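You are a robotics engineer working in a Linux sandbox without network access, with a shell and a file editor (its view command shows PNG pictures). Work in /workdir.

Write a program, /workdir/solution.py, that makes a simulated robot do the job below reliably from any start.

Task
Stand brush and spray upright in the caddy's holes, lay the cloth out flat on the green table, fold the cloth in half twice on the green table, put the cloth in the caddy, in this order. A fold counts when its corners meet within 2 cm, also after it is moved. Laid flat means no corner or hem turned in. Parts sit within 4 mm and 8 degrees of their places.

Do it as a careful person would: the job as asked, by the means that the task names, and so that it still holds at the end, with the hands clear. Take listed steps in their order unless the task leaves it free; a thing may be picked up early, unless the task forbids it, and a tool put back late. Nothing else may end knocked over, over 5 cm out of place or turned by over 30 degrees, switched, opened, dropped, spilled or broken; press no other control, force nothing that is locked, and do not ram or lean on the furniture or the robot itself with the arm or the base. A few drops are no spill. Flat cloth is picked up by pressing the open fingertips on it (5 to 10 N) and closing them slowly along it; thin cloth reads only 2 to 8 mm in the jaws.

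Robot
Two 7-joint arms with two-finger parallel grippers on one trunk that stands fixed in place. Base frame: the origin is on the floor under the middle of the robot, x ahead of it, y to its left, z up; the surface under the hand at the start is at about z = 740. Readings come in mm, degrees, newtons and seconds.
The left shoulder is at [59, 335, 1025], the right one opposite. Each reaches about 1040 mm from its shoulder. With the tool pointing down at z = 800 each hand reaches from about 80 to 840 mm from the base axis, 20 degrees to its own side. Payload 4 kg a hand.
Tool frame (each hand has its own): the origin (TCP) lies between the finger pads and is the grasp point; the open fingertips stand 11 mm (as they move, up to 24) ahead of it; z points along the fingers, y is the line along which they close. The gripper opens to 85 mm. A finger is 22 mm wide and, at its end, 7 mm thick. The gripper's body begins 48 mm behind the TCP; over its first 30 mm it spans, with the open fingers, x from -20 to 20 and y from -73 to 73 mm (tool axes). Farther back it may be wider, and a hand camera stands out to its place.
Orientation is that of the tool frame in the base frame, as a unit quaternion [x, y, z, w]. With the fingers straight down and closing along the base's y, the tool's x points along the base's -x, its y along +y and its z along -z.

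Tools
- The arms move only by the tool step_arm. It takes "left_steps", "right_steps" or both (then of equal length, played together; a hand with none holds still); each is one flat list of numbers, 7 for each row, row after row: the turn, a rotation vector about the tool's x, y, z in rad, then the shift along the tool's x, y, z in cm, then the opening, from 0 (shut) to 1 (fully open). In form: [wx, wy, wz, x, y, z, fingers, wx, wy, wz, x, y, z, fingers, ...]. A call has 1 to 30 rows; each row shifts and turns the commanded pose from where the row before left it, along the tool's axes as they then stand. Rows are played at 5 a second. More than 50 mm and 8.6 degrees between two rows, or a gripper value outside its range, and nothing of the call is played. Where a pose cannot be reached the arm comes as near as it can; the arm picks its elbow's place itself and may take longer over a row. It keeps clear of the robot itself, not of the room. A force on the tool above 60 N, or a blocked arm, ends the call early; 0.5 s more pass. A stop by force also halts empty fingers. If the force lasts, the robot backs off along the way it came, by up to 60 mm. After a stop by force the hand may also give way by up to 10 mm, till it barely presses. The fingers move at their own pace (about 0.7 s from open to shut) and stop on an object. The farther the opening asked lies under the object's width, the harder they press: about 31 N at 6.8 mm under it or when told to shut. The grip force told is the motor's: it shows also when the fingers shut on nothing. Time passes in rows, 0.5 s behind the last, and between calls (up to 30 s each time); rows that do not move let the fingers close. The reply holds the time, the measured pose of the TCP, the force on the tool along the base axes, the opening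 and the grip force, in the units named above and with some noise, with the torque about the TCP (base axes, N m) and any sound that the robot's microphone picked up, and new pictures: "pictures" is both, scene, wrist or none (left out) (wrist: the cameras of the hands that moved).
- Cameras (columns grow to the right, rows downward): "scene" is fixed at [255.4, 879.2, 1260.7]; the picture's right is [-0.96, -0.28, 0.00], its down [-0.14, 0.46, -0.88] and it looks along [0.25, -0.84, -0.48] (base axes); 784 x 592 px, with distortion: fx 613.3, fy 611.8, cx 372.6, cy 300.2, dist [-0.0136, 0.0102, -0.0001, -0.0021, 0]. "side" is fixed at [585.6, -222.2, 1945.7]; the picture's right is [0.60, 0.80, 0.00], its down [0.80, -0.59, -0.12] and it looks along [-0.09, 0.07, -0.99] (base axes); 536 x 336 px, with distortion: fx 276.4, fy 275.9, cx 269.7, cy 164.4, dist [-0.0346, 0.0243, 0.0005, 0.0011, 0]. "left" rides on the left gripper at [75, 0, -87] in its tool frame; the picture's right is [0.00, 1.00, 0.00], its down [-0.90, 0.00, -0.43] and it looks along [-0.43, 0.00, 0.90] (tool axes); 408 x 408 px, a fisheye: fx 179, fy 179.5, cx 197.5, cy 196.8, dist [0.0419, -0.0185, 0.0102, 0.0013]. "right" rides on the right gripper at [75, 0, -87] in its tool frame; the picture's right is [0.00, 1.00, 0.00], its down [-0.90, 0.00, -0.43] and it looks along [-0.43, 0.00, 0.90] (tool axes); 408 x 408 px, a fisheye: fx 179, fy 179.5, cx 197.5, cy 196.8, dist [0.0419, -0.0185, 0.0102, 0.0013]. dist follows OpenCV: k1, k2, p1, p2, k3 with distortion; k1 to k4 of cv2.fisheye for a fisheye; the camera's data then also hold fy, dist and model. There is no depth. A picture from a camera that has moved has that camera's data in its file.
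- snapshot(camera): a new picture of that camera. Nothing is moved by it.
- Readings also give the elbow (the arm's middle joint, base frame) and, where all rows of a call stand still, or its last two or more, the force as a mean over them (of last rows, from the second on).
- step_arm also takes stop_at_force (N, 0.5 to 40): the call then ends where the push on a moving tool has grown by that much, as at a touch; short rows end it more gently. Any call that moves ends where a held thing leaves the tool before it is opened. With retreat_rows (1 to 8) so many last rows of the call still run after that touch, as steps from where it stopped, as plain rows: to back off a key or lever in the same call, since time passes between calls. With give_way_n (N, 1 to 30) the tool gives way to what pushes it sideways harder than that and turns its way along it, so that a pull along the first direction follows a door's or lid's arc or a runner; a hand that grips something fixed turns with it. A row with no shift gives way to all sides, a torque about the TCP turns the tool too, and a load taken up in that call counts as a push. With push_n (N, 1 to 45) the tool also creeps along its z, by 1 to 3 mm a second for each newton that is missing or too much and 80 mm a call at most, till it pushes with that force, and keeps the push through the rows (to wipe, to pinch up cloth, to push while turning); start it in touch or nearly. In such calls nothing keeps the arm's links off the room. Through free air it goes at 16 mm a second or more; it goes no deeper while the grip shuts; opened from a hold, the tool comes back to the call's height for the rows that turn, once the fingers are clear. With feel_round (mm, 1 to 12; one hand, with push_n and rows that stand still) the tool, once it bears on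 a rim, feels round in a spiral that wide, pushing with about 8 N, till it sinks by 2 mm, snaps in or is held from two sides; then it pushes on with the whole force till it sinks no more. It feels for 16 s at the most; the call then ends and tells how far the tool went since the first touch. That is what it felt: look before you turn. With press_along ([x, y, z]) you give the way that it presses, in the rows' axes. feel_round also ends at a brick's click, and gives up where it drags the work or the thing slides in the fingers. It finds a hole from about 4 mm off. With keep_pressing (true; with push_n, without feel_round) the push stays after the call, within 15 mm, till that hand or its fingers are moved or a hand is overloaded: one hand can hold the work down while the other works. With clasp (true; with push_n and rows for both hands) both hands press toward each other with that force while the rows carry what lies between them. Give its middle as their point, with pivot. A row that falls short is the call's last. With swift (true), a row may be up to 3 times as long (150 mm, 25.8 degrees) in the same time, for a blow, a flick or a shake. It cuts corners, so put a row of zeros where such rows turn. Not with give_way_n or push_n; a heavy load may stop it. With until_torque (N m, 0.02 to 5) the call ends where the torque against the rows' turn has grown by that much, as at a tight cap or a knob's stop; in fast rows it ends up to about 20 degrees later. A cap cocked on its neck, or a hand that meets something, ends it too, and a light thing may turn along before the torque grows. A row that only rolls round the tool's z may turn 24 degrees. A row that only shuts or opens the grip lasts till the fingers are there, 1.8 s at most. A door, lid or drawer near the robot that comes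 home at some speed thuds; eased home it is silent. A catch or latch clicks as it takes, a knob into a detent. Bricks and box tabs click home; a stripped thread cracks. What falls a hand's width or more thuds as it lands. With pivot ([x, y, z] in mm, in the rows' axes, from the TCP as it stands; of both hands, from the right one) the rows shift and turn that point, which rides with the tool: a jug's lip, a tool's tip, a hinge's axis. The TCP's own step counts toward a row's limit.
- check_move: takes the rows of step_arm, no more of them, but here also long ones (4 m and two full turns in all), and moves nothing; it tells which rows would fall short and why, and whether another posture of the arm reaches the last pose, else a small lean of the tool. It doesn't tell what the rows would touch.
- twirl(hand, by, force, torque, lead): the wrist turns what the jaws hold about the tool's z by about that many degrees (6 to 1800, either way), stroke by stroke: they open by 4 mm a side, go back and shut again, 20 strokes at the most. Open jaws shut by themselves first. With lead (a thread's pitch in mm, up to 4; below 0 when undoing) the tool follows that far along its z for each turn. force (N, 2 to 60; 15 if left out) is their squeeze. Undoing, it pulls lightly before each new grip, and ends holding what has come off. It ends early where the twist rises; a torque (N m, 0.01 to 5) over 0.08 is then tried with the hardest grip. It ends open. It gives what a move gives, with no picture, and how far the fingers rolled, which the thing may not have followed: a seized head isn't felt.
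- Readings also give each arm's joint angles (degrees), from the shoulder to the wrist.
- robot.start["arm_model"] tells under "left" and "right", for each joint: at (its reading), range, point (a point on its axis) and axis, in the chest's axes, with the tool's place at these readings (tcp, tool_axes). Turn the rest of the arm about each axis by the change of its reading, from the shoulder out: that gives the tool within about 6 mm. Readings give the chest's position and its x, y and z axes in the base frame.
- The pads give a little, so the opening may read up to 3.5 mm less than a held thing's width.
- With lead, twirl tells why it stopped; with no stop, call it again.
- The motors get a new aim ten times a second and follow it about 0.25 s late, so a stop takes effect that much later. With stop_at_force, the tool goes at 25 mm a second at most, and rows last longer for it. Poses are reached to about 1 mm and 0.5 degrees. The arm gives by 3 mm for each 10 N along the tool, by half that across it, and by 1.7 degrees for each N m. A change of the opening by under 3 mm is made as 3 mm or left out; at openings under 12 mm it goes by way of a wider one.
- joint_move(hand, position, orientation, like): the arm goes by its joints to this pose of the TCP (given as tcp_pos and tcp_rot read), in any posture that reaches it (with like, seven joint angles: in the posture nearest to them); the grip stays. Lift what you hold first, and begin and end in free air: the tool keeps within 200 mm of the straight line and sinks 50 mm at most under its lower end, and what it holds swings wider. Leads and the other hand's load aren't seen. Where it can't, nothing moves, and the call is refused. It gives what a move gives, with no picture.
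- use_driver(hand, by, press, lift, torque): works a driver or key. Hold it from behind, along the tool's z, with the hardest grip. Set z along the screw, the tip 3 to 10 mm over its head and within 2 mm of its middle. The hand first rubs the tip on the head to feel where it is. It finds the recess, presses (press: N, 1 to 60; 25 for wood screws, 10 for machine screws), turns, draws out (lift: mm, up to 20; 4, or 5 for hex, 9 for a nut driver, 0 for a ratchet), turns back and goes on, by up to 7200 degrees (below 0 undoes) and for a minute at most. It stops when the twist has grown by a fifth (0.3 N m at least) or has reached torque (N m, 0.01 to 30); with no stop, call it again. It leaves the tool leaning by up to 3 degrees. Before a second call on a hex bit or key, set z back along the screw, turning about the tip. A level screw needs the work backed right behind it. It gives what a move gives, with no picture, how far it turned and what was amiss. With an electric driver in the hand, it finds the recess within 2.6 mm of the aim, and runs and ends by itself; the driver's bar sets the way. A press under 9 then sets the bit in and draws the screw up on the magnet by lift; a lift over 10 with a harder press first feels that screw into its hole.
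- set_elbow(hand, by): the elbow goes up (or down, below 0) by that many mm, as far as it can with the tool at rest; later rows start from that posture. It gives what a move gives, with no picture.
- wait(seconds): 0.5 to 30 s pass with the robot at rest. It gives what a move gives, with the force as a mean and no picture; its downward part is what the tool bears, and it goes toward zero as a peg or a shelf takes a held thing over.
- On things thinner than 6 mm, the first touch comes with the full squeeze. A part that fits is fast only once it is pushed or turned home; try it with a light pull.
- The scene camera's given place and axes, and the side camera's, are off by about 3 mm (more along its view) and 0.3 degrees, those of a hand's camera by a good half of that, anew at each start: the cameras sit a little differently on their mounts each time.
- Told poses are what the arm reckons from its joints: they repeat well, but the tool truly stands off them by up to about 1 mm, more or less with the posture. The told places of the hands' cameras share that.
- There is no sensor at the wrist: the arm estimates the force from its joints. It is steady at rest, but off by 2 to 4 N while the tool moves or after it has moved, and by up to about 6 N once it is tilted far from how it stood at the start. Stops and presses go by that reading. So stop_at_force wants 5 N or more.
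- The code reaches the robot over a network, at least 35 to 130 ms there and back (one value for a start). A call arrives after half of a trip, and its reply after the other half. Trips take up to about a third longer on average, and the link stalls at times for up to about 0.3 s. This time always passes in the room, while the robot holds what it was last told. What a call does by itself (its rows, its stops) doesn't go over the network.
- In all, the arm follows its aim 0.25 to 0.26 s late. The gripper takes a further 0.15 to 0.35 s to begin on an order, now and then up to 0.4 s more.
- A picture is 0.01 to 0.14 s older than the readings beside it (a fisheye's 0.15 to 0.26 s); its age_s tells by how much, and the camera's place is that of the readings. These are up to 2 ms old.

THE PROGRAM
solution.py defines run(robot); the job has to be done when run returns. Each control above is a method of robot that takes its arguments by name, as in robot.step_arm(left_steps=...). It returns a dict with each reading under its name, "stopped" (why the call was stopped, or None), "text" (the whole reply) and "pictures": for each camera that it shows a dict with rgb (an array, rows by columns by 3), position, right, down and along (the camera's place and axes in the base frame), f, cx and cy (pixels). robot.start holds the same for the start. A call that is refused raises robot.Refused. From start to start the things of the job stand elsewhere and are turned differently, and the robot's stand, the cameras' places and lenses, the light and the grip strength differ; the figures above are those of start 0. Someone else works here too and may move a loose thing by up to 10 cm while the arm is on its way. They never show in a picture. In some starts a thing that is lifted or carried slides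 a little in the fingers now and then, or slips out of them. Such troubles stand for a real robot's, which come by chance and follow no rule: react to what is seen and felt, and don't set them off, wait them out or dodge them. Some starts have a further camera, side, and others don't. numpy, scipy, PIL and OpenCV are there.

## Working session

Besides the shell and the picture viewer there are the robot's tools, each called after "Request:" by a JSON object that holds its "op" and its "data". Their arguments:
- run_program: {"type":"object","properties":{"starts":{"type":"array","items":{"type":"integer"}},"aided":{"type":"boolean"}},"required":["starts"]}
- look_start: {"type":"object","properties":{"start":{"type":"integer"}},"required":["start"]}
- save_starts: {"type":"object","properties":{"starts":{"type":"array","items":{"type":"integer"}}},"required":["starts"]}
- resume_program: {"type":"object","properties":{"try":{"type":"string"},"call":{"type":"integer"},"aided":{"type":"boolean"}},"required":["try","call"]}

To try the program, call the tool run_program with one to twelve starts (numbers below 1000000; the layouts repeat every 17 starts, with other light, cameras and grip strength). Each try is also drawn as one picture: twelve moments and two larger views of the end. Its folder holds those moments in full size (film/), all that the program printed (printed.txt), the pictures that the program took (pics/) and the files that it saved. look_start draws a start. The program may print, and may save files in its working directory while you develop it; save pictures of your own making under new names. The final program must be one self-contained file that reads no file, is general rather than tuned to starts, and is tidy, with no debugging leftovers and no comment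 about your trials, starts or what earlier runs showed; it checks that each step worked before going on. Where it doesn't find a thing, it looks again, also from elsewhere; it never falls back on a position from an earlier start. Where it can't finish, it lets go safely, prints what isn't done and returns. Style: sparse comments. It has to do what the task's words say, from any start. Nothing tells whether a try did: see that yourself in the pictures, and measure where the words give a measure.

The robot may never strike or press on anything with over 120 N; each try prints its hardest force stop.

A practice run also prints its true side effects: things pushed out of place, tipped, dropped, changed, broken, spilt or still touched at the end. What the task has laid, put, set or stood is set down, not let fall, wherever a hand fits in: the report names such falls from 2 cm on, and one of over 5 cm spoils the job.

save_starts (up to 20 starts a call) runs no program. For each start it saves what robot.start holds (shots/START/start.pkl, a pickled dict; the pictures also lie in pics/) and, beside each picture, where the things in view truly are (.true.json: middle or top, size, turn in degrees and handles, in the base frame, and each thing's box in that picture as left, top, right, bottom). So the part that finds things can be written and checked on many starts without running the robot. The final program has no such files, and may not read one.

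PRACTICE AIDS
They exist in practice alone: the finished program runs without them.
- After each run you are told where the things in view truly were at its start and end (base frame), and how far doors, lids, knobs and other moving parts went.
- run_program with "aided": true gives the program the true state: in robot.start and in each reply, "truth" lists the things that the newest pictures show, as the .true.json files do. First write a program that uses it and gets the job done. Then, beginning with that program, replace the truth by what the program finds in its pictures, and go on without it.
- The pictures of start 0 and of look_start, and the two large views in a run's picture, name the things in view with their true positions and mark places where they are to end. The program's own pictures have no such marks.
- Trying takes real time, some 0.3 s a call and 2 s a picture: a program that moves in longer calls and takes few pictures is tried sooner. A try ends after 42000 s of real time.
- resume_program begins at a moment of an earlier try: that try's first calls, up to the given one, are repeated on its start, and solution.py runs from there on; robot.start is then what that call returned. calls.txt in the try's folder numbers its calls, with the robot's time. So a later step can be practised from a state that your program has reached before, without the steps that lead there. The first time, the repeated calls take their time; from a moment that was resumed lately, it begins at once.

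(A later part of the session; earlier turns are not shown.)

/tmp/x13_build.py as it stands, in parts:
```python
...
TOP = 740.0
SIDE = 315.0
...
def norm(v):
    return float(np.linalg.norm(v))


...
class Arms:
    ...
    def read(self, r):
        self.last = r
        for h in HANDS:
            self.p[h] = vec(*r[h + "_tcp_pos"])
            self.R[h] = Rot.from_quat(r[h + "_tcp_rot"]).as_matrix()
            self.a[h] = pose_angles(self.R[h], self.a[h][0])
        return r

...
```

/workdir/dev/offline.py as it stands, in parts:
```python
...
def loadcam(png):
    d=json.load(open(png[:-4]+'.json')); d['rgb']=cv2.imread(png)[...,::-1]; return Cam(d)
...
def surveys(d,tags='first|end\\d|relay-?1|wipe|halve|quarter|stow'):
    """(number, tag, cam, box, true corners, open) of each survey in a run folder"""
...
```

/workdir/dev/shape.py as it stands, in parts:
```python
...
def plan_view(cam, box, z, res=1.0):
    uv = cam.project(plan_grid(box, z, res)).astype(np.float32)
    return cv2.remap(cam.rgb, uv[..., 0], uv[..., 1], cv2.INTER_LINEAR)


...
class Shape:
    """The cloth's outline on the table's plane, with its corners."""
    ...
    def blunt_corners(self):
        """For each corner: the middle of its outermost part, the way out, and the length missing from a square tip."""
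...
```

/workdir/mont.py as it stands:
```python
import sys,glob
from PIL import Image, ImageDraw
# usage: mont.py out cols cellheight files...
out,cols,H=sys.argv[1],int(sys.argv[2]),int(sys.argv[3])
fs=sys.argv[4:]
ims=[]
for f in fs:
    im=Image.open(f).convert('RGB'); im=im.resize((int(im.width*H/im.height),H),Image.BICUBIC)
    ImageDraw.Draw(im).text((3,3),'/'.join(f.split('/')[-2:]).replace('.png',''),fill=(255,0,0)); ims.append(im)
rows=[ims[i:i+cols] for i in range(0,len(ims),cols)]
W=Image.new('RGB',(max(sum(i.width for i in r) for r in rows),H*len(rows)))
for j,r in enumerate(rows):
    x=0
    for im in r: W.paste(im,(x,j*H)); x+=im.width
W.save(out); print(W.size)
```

View /tmp/m.png

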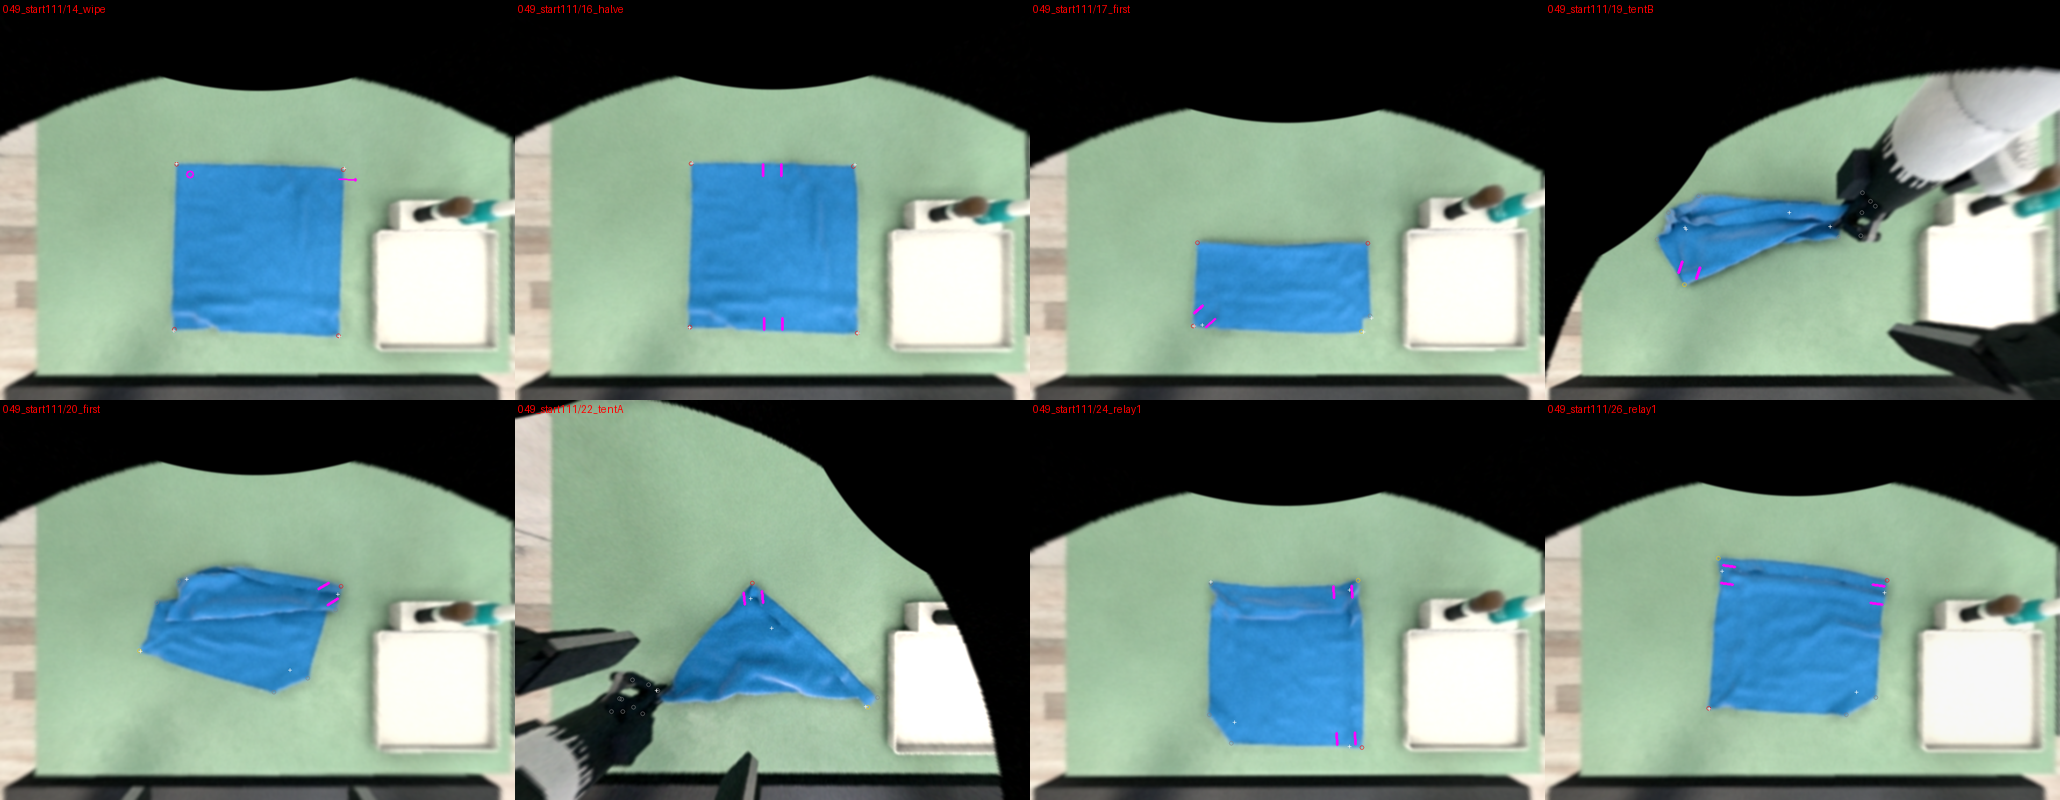

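```bash
cd /workdir; python3 - <<'EOF'
exec(open('/workdir/dev/offline.py').read())
rows=[]
for d,nums in (('049_start110',('07','10','13','15','19')),('049_start106',('10','13')),('049_start115',('19',))):
    for num,tag,p,box,tc,op in surveys('/workdir/runs/'+d):
        if num not in nums: continue
        cam=loadcam(p); s=Shape(cam,box,TOP+1.5)
        bl=s.blunt_corners(); k=int(np.argmax([b[2] for b in bl])); c=bl[k][0]
        t=tc[np.argmin(np.linalg.norm(tc[:,:2]-c,axis=1))]
        print(d,num,[round(b[2]) for b in bl],'at',c,'true',t,'sides',np.linalg.norm(tc-np.roll(tc,1,0),axis=1),op)
        im=plan_view(cam,(c[0]-50,c[0]+50,c[1]-50,c[1]+50),TOP+1.5,0.25)
        im=np.ascontiguousarray(np.clip(im*1.2,0,255).astype(np.uint8)[...,::-1])
        cv2.drawMarker(im,tuple(int(x) for x in ((t[:2]-c+50)*4)[::-1]),(0,0,255),cv2.MARKER_CROSS,15)
        rows.append(im[::-1,::-1])
cv2.imwrite('/tmp/m.png',np.vstack([np.hstack(rows[:4]),np.hstack(rows[4:8])]))
EOF
d=runs/049_start110;  python3 mont.py /tmp/m2.png 4 400 $d/05_tentA.png $d/07_relay1.png $d/10_relay1.png $d/13_relay1.png $d/15_relay1.png $d/19_first.png $d/21_tentB.png $d/22_first.png
```

```text
049_start110 07 [8, 1, -1, 0] at [ 280.2 -149. ] true [ 279. -145.  749.] sides [299.1 313.3 312.5 295.1] 0.97
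049_start110 10 [1, -1, 2, 8] at [282.6 146.6] true [282. 143. 749.] sides [298.9 316.  313.  297.6] 0.97
049_start110 13 [8, 1, 1, 1] at [ 265.9 -149.3] true [ 264. -144.  749.] sides [296.7 314.  318.1 301.6] 0.98
049_start110 15 [2, 2, 2, 7] at [267.7 148.8] true [267. 145. 749.] sides [300.6 317.1 307.  297.5] 0.97
049_start110 19 [7, 4, 0, 2] at [ 272.3 -158.2] true [ 272. -154.  748.] sides [297.  306.1 308.3 269.1] 0.96
049_start106 10 [3, -3, 0, 14] at [318.3 110. ] true [359.  67. 741.] sides [275.8 312.4 306.2 223.9] 0.93
049_start106 13 [1, 7, 0, -1] at [ 628.2 -157.9] true [ 620. -165.  741.] sides [310.2 310.2 310.5 304.2] 0.97
049_start115 19 [3, 7, 2, 3] at [ 586.4 -139.3] true [ 577. -136.  761.] sides [291.6 315.2 303.3 305.7] 0.98
(2080, 800)Traceback (most recent call last):
  File "<stdin>", line 14, in <module>
    return _nx.concatenate(arrs, 0, dtype=dtype, casting=casting)
           ~~~~~~~~~~~~~~~^^^^^^^^^^^^^^^^^^^^^^^^^^^^^^^^^^^^^^^
ValueError: all the input array dimensions except for the concatenation axis must match exactly, but along dimension 1, the array at index 0 has size 1600 and the array at index 1 has size 1601
```

View /tmp/m.png

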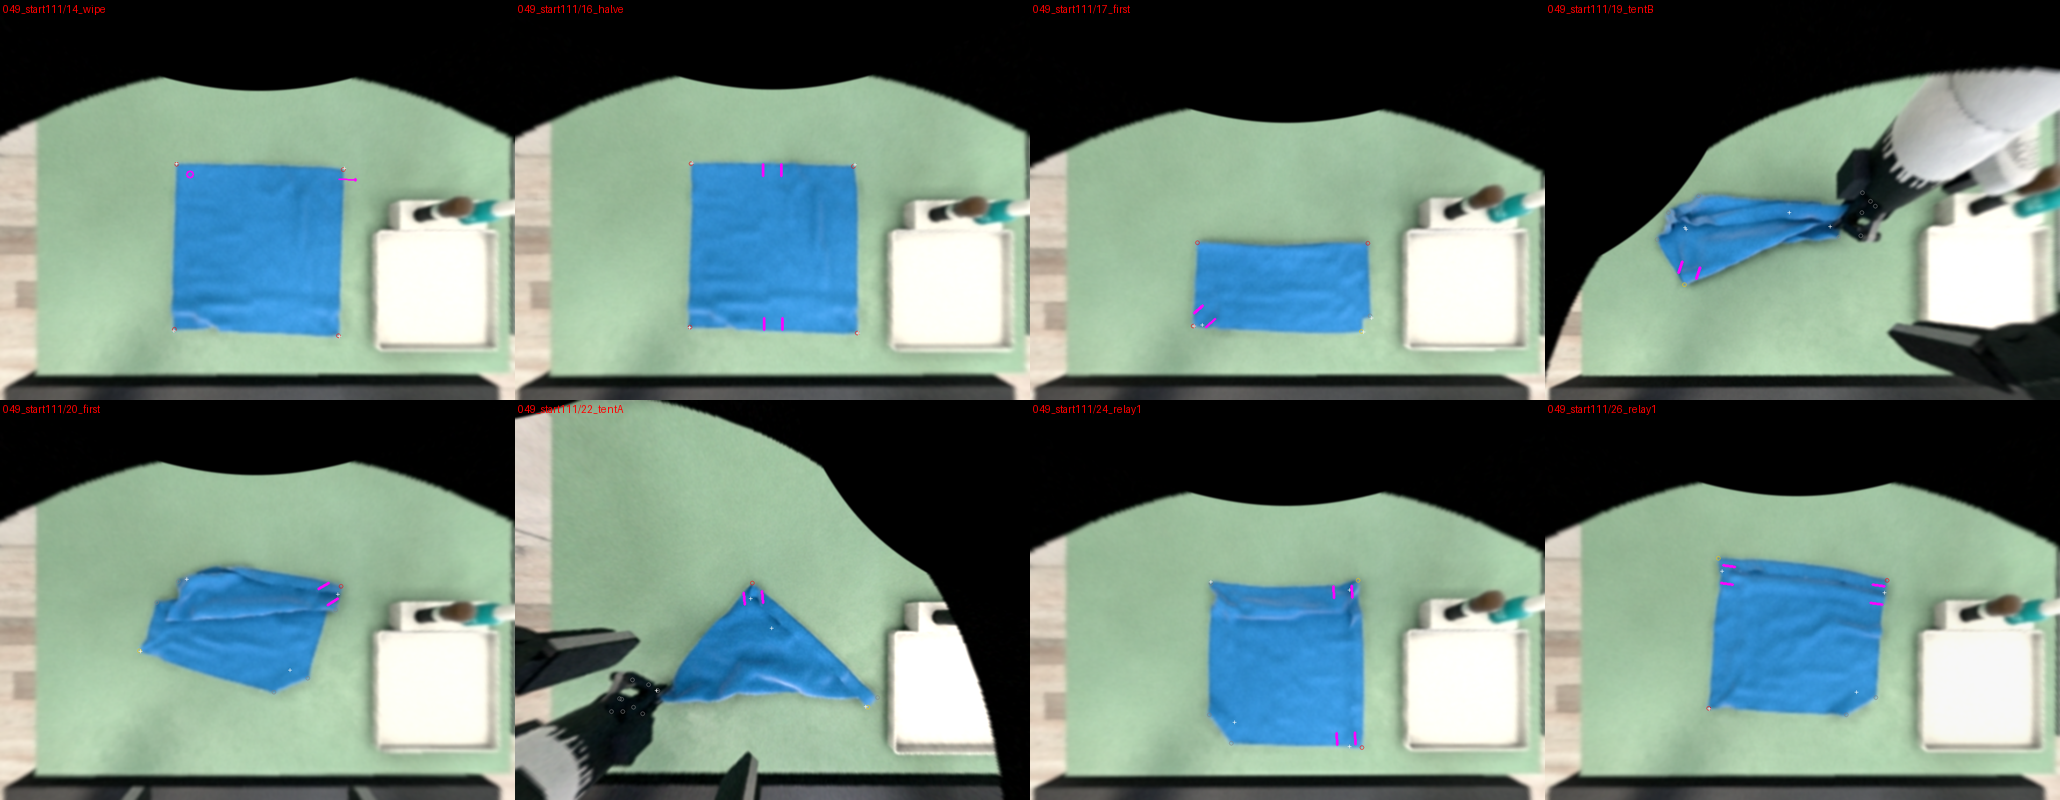

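View /tmp/m2.png

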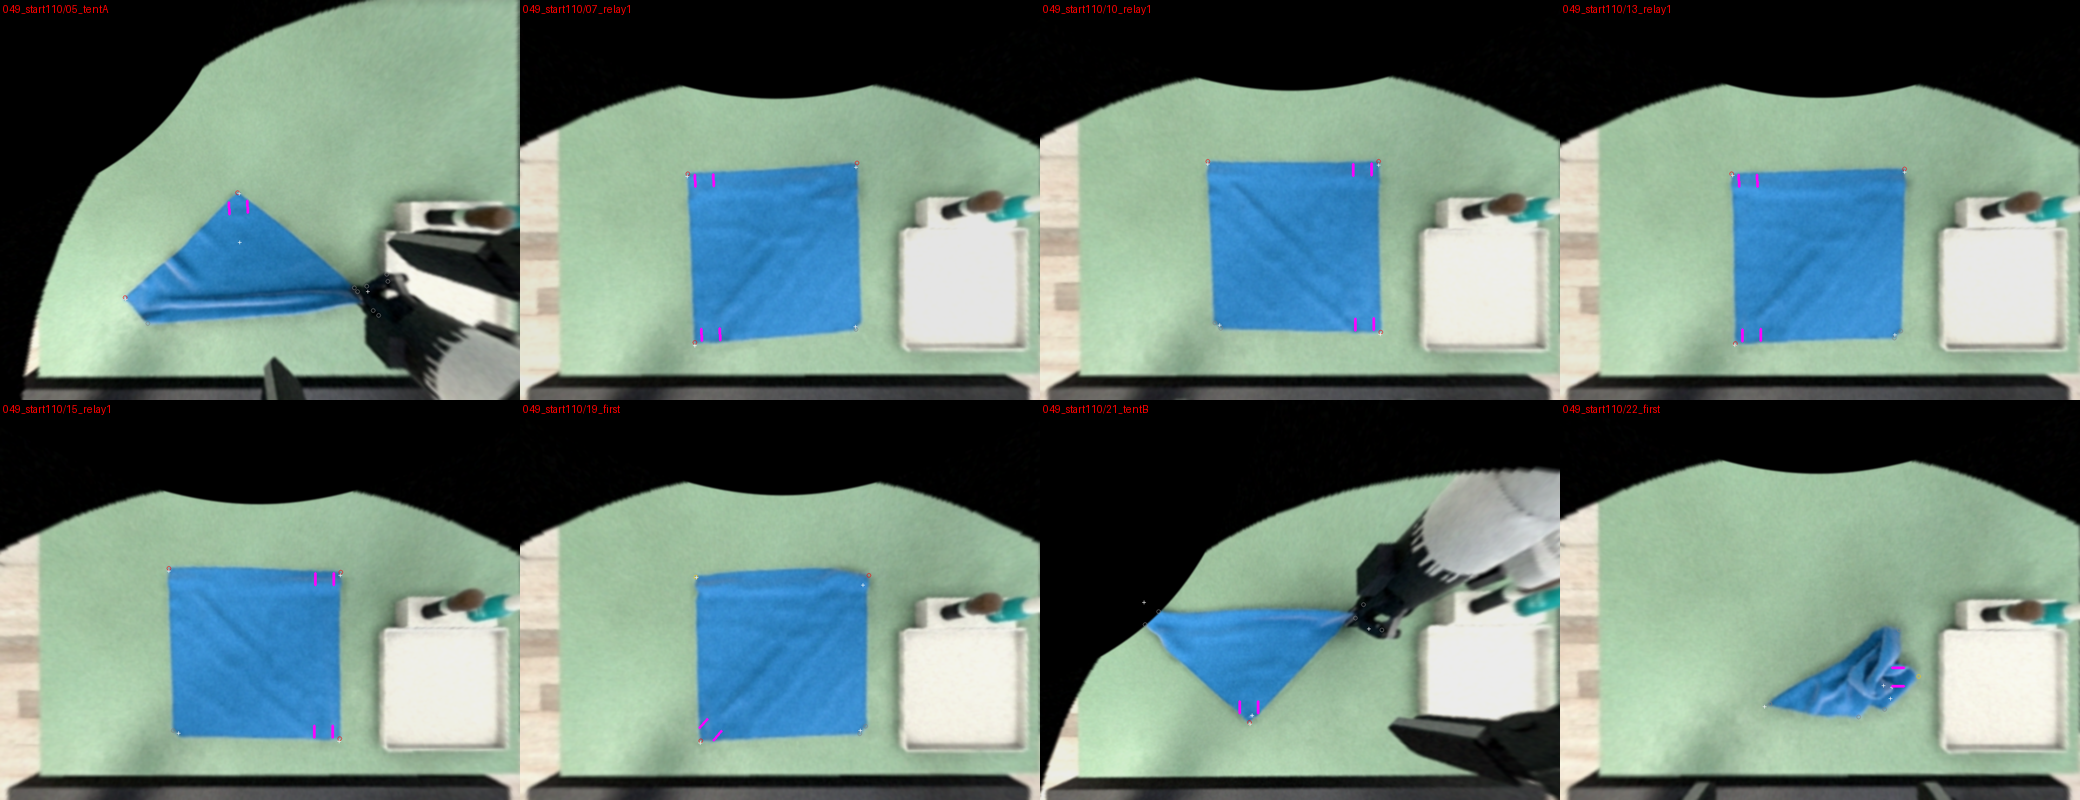

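```bash
cd /workdir; ls dev/old; grep -n "blunt_corners" dev/old/*/cloth.py dev/old/*.py dev/x*.py 2>/dev/null | cut -c1-220; grep -h -o "stroke [0-9]*@-\?[0-9]*" runs/0[2-4]*/log.txt | awk -F@ '{a=$2; if(a<0)a=-a; a=a%90; if(a>25&&a<65) d++; else s++} END{print d,s}'
```

```text
base.py
cloth.py
cloth_007.py
cloth_016.py
cloth_v1.py
dbg.py
e1.py
e2.py
e3.py
e4.py
exbase.py
exp_col.py
geom.py
job_016.py
mock.py
mock6.py
motion.py
offline.py
r028
r030
r031
r036
r037
r043
r045
r045b
r045c
r049
shape.py
t1.py
t2.py
t3.py
t4.py
t5.py
t6.py
dev/old/r030/cloth.py:294:        lines += [(end, out, end - out * 240, 3 * missing) for end, out, missing in s.blunt_corners() if missing > 6]
dev/old/r031/cloth.py:337:        ears = [(end, out, end - out * 240, 2.5 * missing) for end, out, missing in s.blunt_corners() if missing > 6]
dev/old/r036/cloth.py:337:        ears = [(end, out, end - out * 240, 2.5 * missing) for end, out, missing in s.blunt_corners() if missing > 6]
dev/old/r037/cloth.py:325:        most, blunt = max(line[3] for line in lines), max(missing for *_, missing in s.blunt_corners())
dev/old/r043/cloth.py:319:        most, blunt = max(line[3] for line in lines), max(missing for *_, missing in s.blunt_corners())
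dev/old/r045/cloth.py:317:        most, blunt = max(line[3] for line in lines), max(missing for *_, missing in s.blunt_corners())
dev/old/r045b/cloth.py:317:        most, blunt = max(line[3] for line in lines), max(missing for *_, missing in s.blunt_corners())
dev/old/r045c/cloth.py:317:        most, blunt = max(line[3] for line in lines), max(missing for *_, missing in s.blunt_corners())
dev/old/r049/cloth.py:335:        most, blunt = max(line[3] for line in lines), max(missing for *_, missing in s.blunt_corners())
36 355
```

```bash
cd /workdir; cat b3.py; ls runs | sed 's/_start.*//' | uniq -c | tr '\n' ' '
```

```text
import sys,re,glob
for f in sorted(glob.glob(f'/workdir/runs/{sys.argv[1]}_start*/log.txt'),key=lambda f:int(f.split('start')[1].split('/')[0])):
    k=f.split('start')[1].split('/')[0]
    if len(sys.argv)>2 and k not in sys.argv[2:]: continue
    out=[]; on=False
    for l in open(f):
        l=l.strip()
        if l.startswith('stage?'):
            on=True
            m=re.match(r'stage\? area (\S+) stray (\S+) skew (\S+) whole (\S+) \[(.*)\] gaps \[(.*)\] open (\S+)',l)
            a=float(m.group(1)); g=[round(float(x)) for x in m.group(6).split()]
            out.append('\n A%.2f'%a+('' if a<0.2 else ' st%.0f'%float(m.group(2)))+(' sk%.0f'%float(m.group(3)) if float(m.group(3))>18 and a>0.9 else '')+(' %s'%[round(float(x)) for x in m.group(5).split()] if 0.23<a<0.6 else '')+(' gaps%s'%(g if g[-1]<90 else g[:2]) if g[1]<45 and a>0.2 else '')+('' if m.group(4)=='True' else ' NOTWHOLE'))
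        elif not on: continue
        elif l.startswith('slack'):
            a,b=re.findall(r'\[(.*?)\]',l); a=a.replace(',','').split(); b=[int(x) for x in b.split(',')]
            out.append(','.join(a[:3])+'|'+','.join(a[3:])+(' B%d'%max(b) if max(b)>5 else ''))
        elif l.startswith('=='):
            p=l.split(); out.append(f"{p[1]}{p[2]}" + (f"#{p[3][5:]}" if p[2] not in('hang','hung','wipe') else ''))
        elif l.startswith('#'):
            m=re.search(r'j\[[^\]]*\] ([a-zA-Z].*)$',l)
            if "'like'" in l: out.append('JM')
            if m:
                t=m.group(1)
                if 'stops so far' in t[:14] or 'goes on pressing' in t or 'keeps pressing' in t: continue
                out.append('' if 'changed by as much' in t else '!'+l.split()[0]+('LOST' if 'left the tool' in t else ' '+re.sub(r'approached as far as the arm can|hand out of reach|\(1 is at[^)]*\)','',t)[:80]))
        elif l.startswith(('area','grips','closeup','span','peek h')): pass
        elif l.startswith('tip'): out.append('' if '[' in l else 'NOTIP')
        elif l.startswith('pinched'): out.append('w'+'/'.join(l.split()[1:]))
        elif l.startswith('peek'):
            import numpy as np, json
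            c=np.array(json.loads(re.search(r'\[\[.*\]\]',l).group(0))); g=sorted(round(float(np.linalg.norm(c[i]-c[j]))) for i in range(4) for j in range(i))
            out.append('<%s %d>'%(''.join(re.match(r'peek (\D+)',l).group(1).split())[:5],g[-1]))
        elif l.startswith('taut'): out.append('t%.0f'%float(l.split()[1]))
        else: out.append(l.replace('stroke ','')[:90])
    print('##',k,' '.join(x for x in out if x).replace(' \n','\n'))
      1 002       4 003      12 004      12 005       1 006      12 007       1 008       1 009       1 010       1 011       1 012      12 013      12 014       1 015      12 016       1 017       1 018       1 019       1 020       1 021       1 022       1 023       1 024       1 025       1 026       1 027      12 028       1 029      12 030      12 031       1 032       1 033       1 034       1 035       1 036      12 037       1 038       1 039       1 040       1 041       1 042       1 043       1 044      12 045       1 046       1 047       1 048      12 049 
```

```bash
cd /workdir; for r in 030 031 036 037 044 045; do python3 b3.py $r 2>/dev/null | awk '/^##/{name=$2} / B[0-9]+/{print r, name, substr($0,1,110); show=1; next} show{print r, name, "   ->", substr($0,1,60); show=0}' r=$r | grep -E "A0\.(8[5-9]|9)|->" ; done | cut -c1-120 | head -150; sed -n 325,352p dev/old/r036/cloth.py
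```

```text
030 53    ->  A0.85 st6 9,0,7|67,34,12 19wipe 34@92
030 54  A0.92 st29 sk30 11,17,22|28,6,7 B21 07wipe 64@131
030 54    ->  A0.87 st18 1,20,42|28,16,9 14wipe 42@9
030 56  A0.87 st29 14,36,20|27,10,16 B23 07wipe 68@129 !#78LOST
030 56    ->  A0.27 st37 [51, 101, 250, 286] NOTWHOLE 08first#82 w2.70 09
030 60    ->  A0.85 st14 20,28,68|17,14,11 08wipe 68@173
030 64  A0.86 st52 9,15,13|59,8,69 B46 09wipe 137@-57 !#99LOST
030 64    ->  A0.34 st63 [50, 218, 241, 252] NOTWHOLE 10first#103 w3.10 1
030 64  A0.85 st17 25,37,27|18,12,11 B7 15wipe 27@0
031 66    ->  A0.82 st17 52,53,32|10,9,11 14wipe 52@-1
031 68    ->  A0.86 st26 22,36,33|7,8,22 16wipe 33@-2
031 70  A0.94 st32 sk40 10,4,-2|53,8,4 B23 10relay1#114 weak 5.5:6 w2.0:42/2.3:42
031 70    ->  A0.86 st16 36,42,35|5,5,-2 11wipe 36@-4
031 71  A0.86 st23 45,29,33|7,5,43 B13 09wipe 45@6
031 71  A0.87 st24 40,27,34|3,6,37 B13 10wipe 34@0
031 71  A0.90 st11 40,27,7|1,9,18 B17 11wipe 27@4
031 71  A0.90 st15 37,25,22|1,10,8 B17 12wipe 37@6
031 71  A0.90 st14 34,26,25|3,8,5 B17 13wipe 25@5
031 71  A0.90 st9 36,26,5|3,8,15 B15 14wipe 15@-88
031 71  A0.91 st12 33,26,19|1,6,7 B15 15wipe 19@4
031 71  A0.91 st9 37,25,3|4,6,9 B15 16first#145 w2.4:43 17hang t355 18tent#161 19hang t330 20tent#173 21hang t318 22t
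031 71    ->  A0.51 st27 [117, 239, 263, 412] 25end0#201 TROUBLE cap end 
031 73  A0.88 st25 30,26,0|1,8,58 B15 09wipe 58@-89
031 73  A0.89 st22 17,23,9|2,8,56 B19 10wipe 47@46
031 73  A0.92 st8 16,16,25|12,9,0 B8 12wipe 25@-1
031 73    ->  A0.94 st6 13,11,8|12,7,-1 13wipe 13@-2
031 75  A0.85 st23 41,23,26|16,18,9 B10 08wipe 41@0
031 75    ->  A0.93 st7 5,10,19|12,9,7 09wipe 19@3
031 75  A0.96 st6 4,6,5|11,8,6 B6 camera [1.9 3.2] true [-2.6  1.3]
031 75  A0.95 st7 6,7,5|11,9,5 B6 10relay1#106 w2.8:32/2.5:25
031 75  A0.93 st20 sk22 22,19,4|6,3,4 B7 12wipe 22@5
031 75  A0.96 st6 6,5,8|5,8,2 B7 13wipe 17@138
031 75    ->  A0.93 st9 6,13,14|10,13,2 14wipe 14@4
037 77  A0.96 st13 12,-1,8|4,6,10 B8 11wipe 16@43
037 77  A0.98 st7 0,3,5|0,2,3 B8 12wipe 16@-46
037 77  A0.96 st8 2,8,4|2,9,4 B9 13wipe 21@-136
037 77    ->  A0.97 st6 0,6,4|3,7,1 14wipe 18@133
037 77    ->  A0.82 st14 22,25,10|54,30,23 25relay1#230 w3.2:23/2.4:23
037 78  A0.92 st29 sk26 15,6,19|43,9,11 B35 28relay1#266 w2.5:27/2.5:28
037 78    ->  A0.88 st11 43,30,35|12,4,9 29wipe 43@-1
037 79  A0.86 st31 27,29,43|2,8,36 B36 13wipe 43@-13
037 79  A0.87 st29 24,31,50|2,7,26 B34 14wipe 31@-9
037 79  A0.92 st30 sk48 12,3,45|0,8,23 B29 15first#132 weak 2.7:5 w2.4:22 16hang t374 17tent#150 18hang t325 19tent#1
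037 79    ->  A0.74 st41 28,64,18|31,39,44 25wipe 64@2
037 80    ->  A0.90 st9 33,28,19|4,3,15 26wipe 33@4
037 81    ->  A0.89 st15 23,21,42|8,8,2 16wipe 42@-4
037 81  A0.90 st21 sk48 12,14,36|16,13,2 B10 18relay1#171 weak 2.8:7 w10.1:20/2.4:16
037 81    ->  A0.81 st20 60,58,19|14,5,-1 19wipe 60@3
037 82    ->  A0.82 st19 40,55,52|7,8,4 21wipe 52@178
037 82    ->  A0.87 st7 42,39,36|9,4,6 30wipe 42@-2
037 83  A0.97 st9 21,5,5|3,0,7 B13 26relay1#247 w2.6:41/2.3:41
037 83  A0.90 st10 48,22,16|16,3,-1 B12 27wipe 48@1
037 83  A0.97 st11 4,1,10|17,4,-1 B15 28first#267 w2.3:41 29hang t356 30tent#285 31hang t326 32tent#297 33hang t341 3
037 83    ->  A0.80 st25 37,37,23|49,25,11 35end0#322 TROUBLE cap end rea
037 85    -> ## 85 
037 85  A0.85 st8 6,3,-6|83,41,1 B8 17relay1#147 weak 3.2:7 w2.3:40/8.8:31
037 85    ->  A0.88 st8 34,31,33|4,3,1 18wipe 33@1
037 85  A0.88 st9 37,34,33|6,2,-4 B6 19relay-1#167 w2.0:40/2.3:40
037 85    ->  A0.88 st11 67,31,20|-1,0,-4 20wipe 67@-179
037 86    -> ## 86 
037 87    -> ## 87 
037 88    ->  A0.93 st14 sk20 15,9,6|32,3,6 24wipe 32@82
045 90    ->  A0.92 st9 28,14,27|3,6,6 09wipe 28@178
045 92    ->  A0.92 st10 34,13,15|6,4,3 21wipe 34@-3
045 94    ->  A0.76 st9 53,72,82|2,9,3 26relay-1#273 w9.7:20/2.4:22
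045 98    ->  A0.92 st8 7,14,23|12,11,8 13wipe 23@-1
045 99  A0.85 st18 22,29,11|47,13,12 B7 10wipe 47@92
045 99  A0.85 st22 26,31,9|45,11,12 B7 11wipe 31@-3
045 99  A0.91 st26 sk51 1,5,16|52,11,5 B10 17wipe 52@93
045 99  A0.91 st23 sk45 8,9,10|54,11,6 B11 18relay1#166 weak 4.0:3 w2.4:27/2.4:26
045 99  A0.87 st14 33,28,40|15,13,6 B7 19wipe 40@1
045 99  A0.92 st8 sk29 25,13,2|19,11,3 B8 20wipe 25@-2
045 99  A0.95 st7 5,7,4|16,9,1 B8 21wipe 16@-93
045 99    ->  A0.95 st5 5,10,10|4,7,5 camera [1.7 4.4] true [0.2 7.4] edg
045 104    ->  A0.75 st7 65,72,77|6,9,8 09relay-1#94 w2.5:29/2.5:30
                self.unfold(h)


class Smoothing(Unfolding):
    def free_for_finger(self, xy):
        return self.on_table(xy, 12) and self.caddy.room(xy) > 28 and all(norm(xy - self.caddy.hole(k)) > 85 for k in (1, -1))

    def pick_stroke(self, s):
        """Where to hold, and from where to where to wipe, to take the most slack out of a spread cloth."""
        if s.area < 0.62 * SIDE ** 2 or len(self.strokes) > 7:
            return None
        lines = [(end, out, start + out * 25, SIDE - norm(end - start)) for end, out, start in s.chords()]
        ears = [(end, out, end - out * 240, 2.5 * missing) for end, out, missing in s.blunt_corners() if missing > 6]
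        turned_in = max(line[3] for line in lines) > 75 or any(ear[3] > 30 for ear in ears)
        found = []
        for end, out, hold, slack in lines + [ear for ear in ears if self.relaid and ear[3] < 50]:
            before = [was for at, way, was in self.strokes if abs(way @ out) > 0.9 and abs((end - at) @ perp(out)) < 60]
            in_vain = before and slack > before[-1] - 6
            turned_in |= bool(in_vain and slack > 25)
            beyond = max((k for k in range(0, int(min(slack, 90)) + 1, 2) if self.free_for_finger(end + out * k)), default=0)
            if slack > 13 and beyond > slack / 2 and self.free_for_finger(hold) and not in_vain:
                worth = slack + 12 * out @ self.last_held + norm(end - s.centre) / 5
                found.append((worth, hold, end - out * 8, end + out * beyond, slack))
        if found and not (turned_in and self.hem_grips(s)):
            return max(found, key=lambda x: x[0])[1:]

    def smooth(self, hold, start, end, slack):
        """One hand holds the cloth down while the other's fingertips wipe outward over the hem."""
```

```bash
cd /workdir; ls runs/049_start111/film | head -20; python3 mont.py /tmp/m.png 3 480 shots/0/pics/000_scene.png shots/1/pics/000_scene.png shots/2/pics/000_scene.png runs/049_start111/film/*0[5-9]*.* 2>&1 | tail -1
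```

```text
00_0s.png
01_23s.png
02_51s.png
03_86s.png
04_123s.png
05_157s.png
06_199s.png
07_252s.png
08_326s.png
09_439s.png
10_546s.png
11_654s.png
(2304, 1440)
```

View /tmp/m.png

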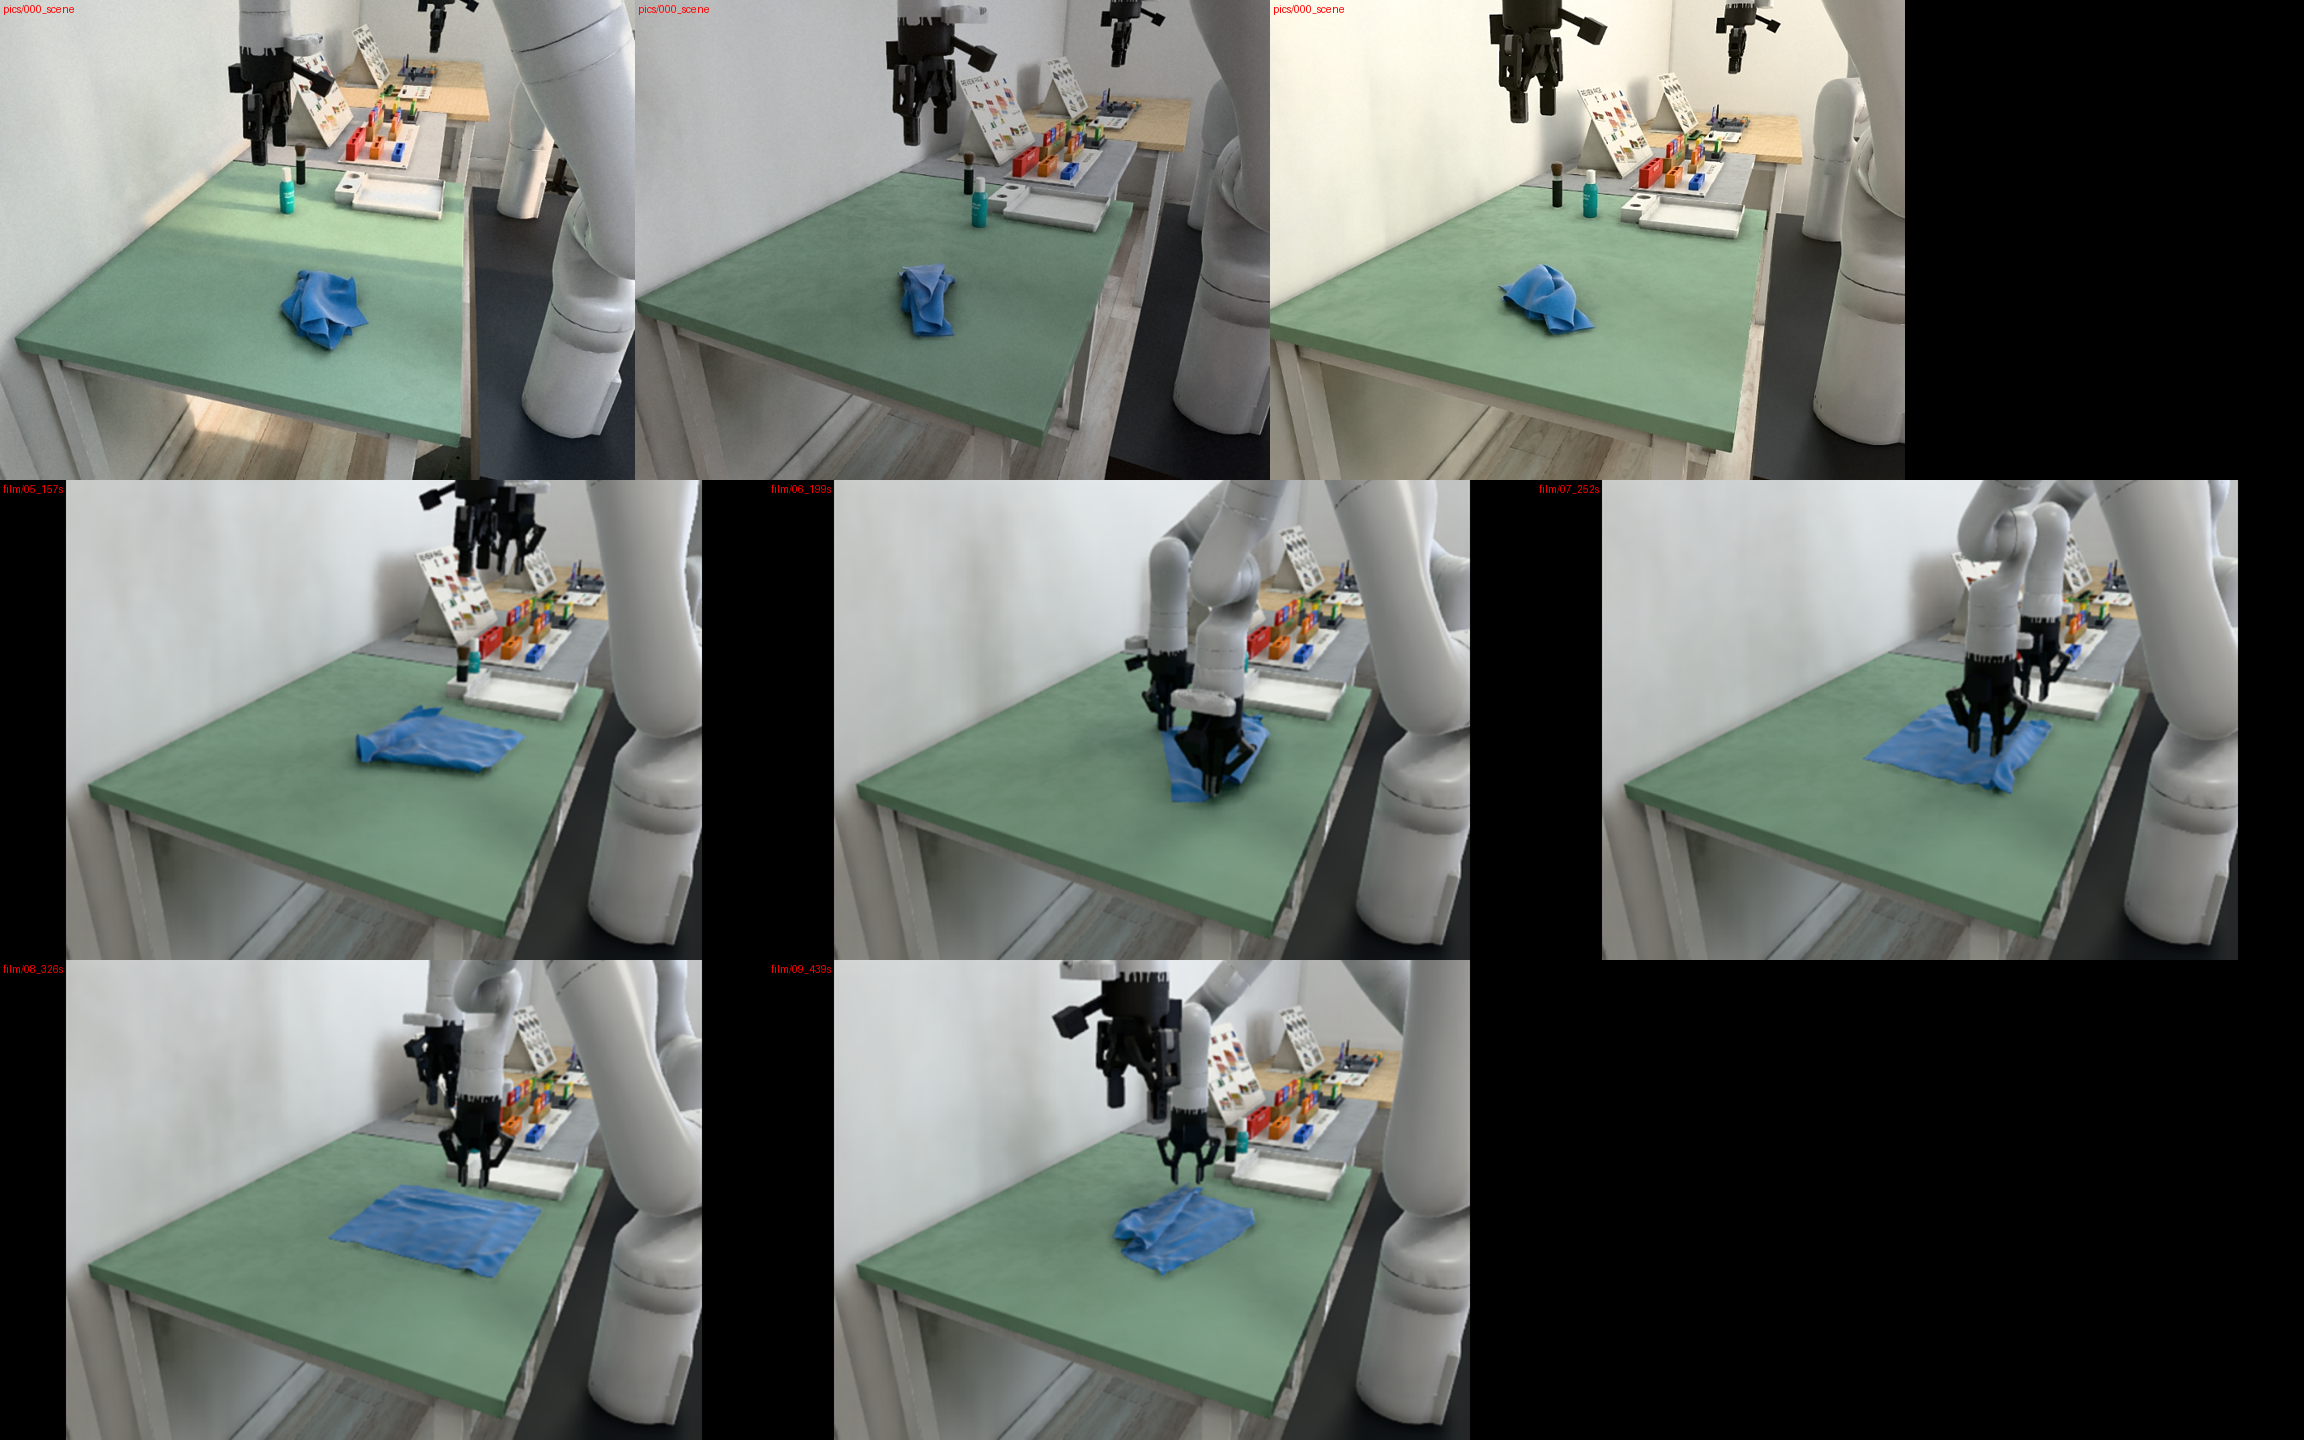

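```bash
cd /workdir; cat > /tmp/tb.py <<'EOF'
exec(open('/workdir/dev/offline.py').read())
from multiprocessing import Pool
def one(d):
    out=[]
    try:
        for num,tag,p,box,tc,op in surveys(d):
            if op<0.93: continue
            s=Shape(loadcam(p),box,TOP+1.5)
            if not s.area or not s.whole or s.area<0.925*SIDE**2: continue
            for c,o,m in s.blunt_corners():
                k=np.argmin(np.linalg.norm(tc[:,:2]-c,axis=1)); t=tc[k]
                inside=(c-t[:2])@o
                L=[norm(tc[k]-tc[k-1]),norm(tc[k]-tc[k-3])]
                out.append((d[-12:],num,tag,round(m,1),round(inside,1),round(t[2]-741),[round(x) for x in L]))
    except Exception as e: return []
    return out
with Pool(2) as P_: R=sum(P_.map(one,sorted(glob.glob('/workdir/runs/0[34][0179]_start*')+glob.glob('/workdir/runs/045_start*'))),[])
pickle.dump(R,open('/tmp/tb.pkl','wb'))
print(len(R),np.histogram([r[3] for r in R],np.arange(-6,12)))
for r in R:
    if r[3]>4.5: print(*r)
EOF
timeout 570 python3 /tmp/tb.py
```

```text
1008 (array([  3,   3,  11,  33,  89, 258, 247, 201,  97,  17,  10,  12,   5,  12,   3,   1,   1]), array([-6, -5, -4, -3, -2, -1,  0,  1,  2,  3,  4,  5,  6,  7,  8,  9, 10, 11]))
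/031_start70 10 relay1 23.2 47.6 1 [273, 242]
/031_start73 13 wipe 4.7 2.2 12 [306, 297]
/031_start75 09 wipe 5.3 2.5 13 [298, 298]
/031_start75 10 relay1 5.8 3.2 13 [299, 298]
/031_start75 12 wipe 4.8 -6.3 0 [302, 302]
/031_start75 12 wipe 7.3 8.4 13 [298, 303]
/031_start75 13 wipe 7.2 8.5 13 [299, 299]
/037_start77 11 wipe 8.2 8.9 13 [289, 297]
/037_start77 12 wipe 7.8 9.1 13 [303, 301]
/037_start77 13 wipe 8.5 9.6 13 [301, 299]
/037_start77 14 wipe 5.3 9.8 10 [302, 298]
/037_start77 15 halve 5.6 9.0 10 [303, 299]
/037_start77 28 wipe 5.4 11.9 0 [313, 282]
/037_start81 17 wipe 5.3 -2.7 1 [289, 309]
/037_start83 26 relay1 13.0 11.2 16 [294, 287]
/037_start83 28 first 13.8 11.8 10 [295, 288]
/045_start99 21 wipe 7.7 8.4 8 [293, 300]
/045_start99 22 halve 5.4 7.1 11 [304, 297]
049_start105 09 wipe 4.8 -6.4 0 [315, 283]
049_start106 09 wipe 10.8 60.5 0 [221, 279]
049_start106 10 relay1 14.2 59.2 0 [224, 276]
049_start106 12 wipe 7.5 11.1 0 [305, 275]
049_start106 13 relay1 7.4 0.4 0 [311, 304]
049_start108 11 wipe 5.0 -7.3 0 [313, 299]
049_start110 07 relay1 7.8 2.1 8 [295, 299]
049_start110 09 wipe 6.7 2.2 8 [299, 303]
049_start110 10 relay1 8.2 2.1 8 [298, 299]
049_start110 11 wipe 6.0 3.5 8 [286, 301]
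049_start110 12 wipe 7.7 2.3 8 [305, 295]
049_start110 13 relay1 7.8 2.6 8 [302, 297]
049_start110 15 relay1 6.7 2.2 8 [297, 301]
049_start110 17 wipe 6.1 3.0 8 [277, 294]
049_start110 18 wipe 6.0 3.0 8 [267, 295]
049_start110 18 wipe 5.4 17.2 0 [308, 267]
049_start110 19 first 7.4 2.9 7 [269, 297]
049_start111 12 wipe 7.0 0.2 0 [302, 300]
049_start115 18 wipe 9.1 7.8 20 [306, 291]
049_start115 19 relay1 7.1 9.1 20 [306, 292]
049_start115 20 wipe 5.9 4.3 19 [294, 298]
049_start115 21 wipe 5.3 4.9 20 [308, 294]
049_start115 22 wipe 5.7 4.3 20 [307, 294]
```

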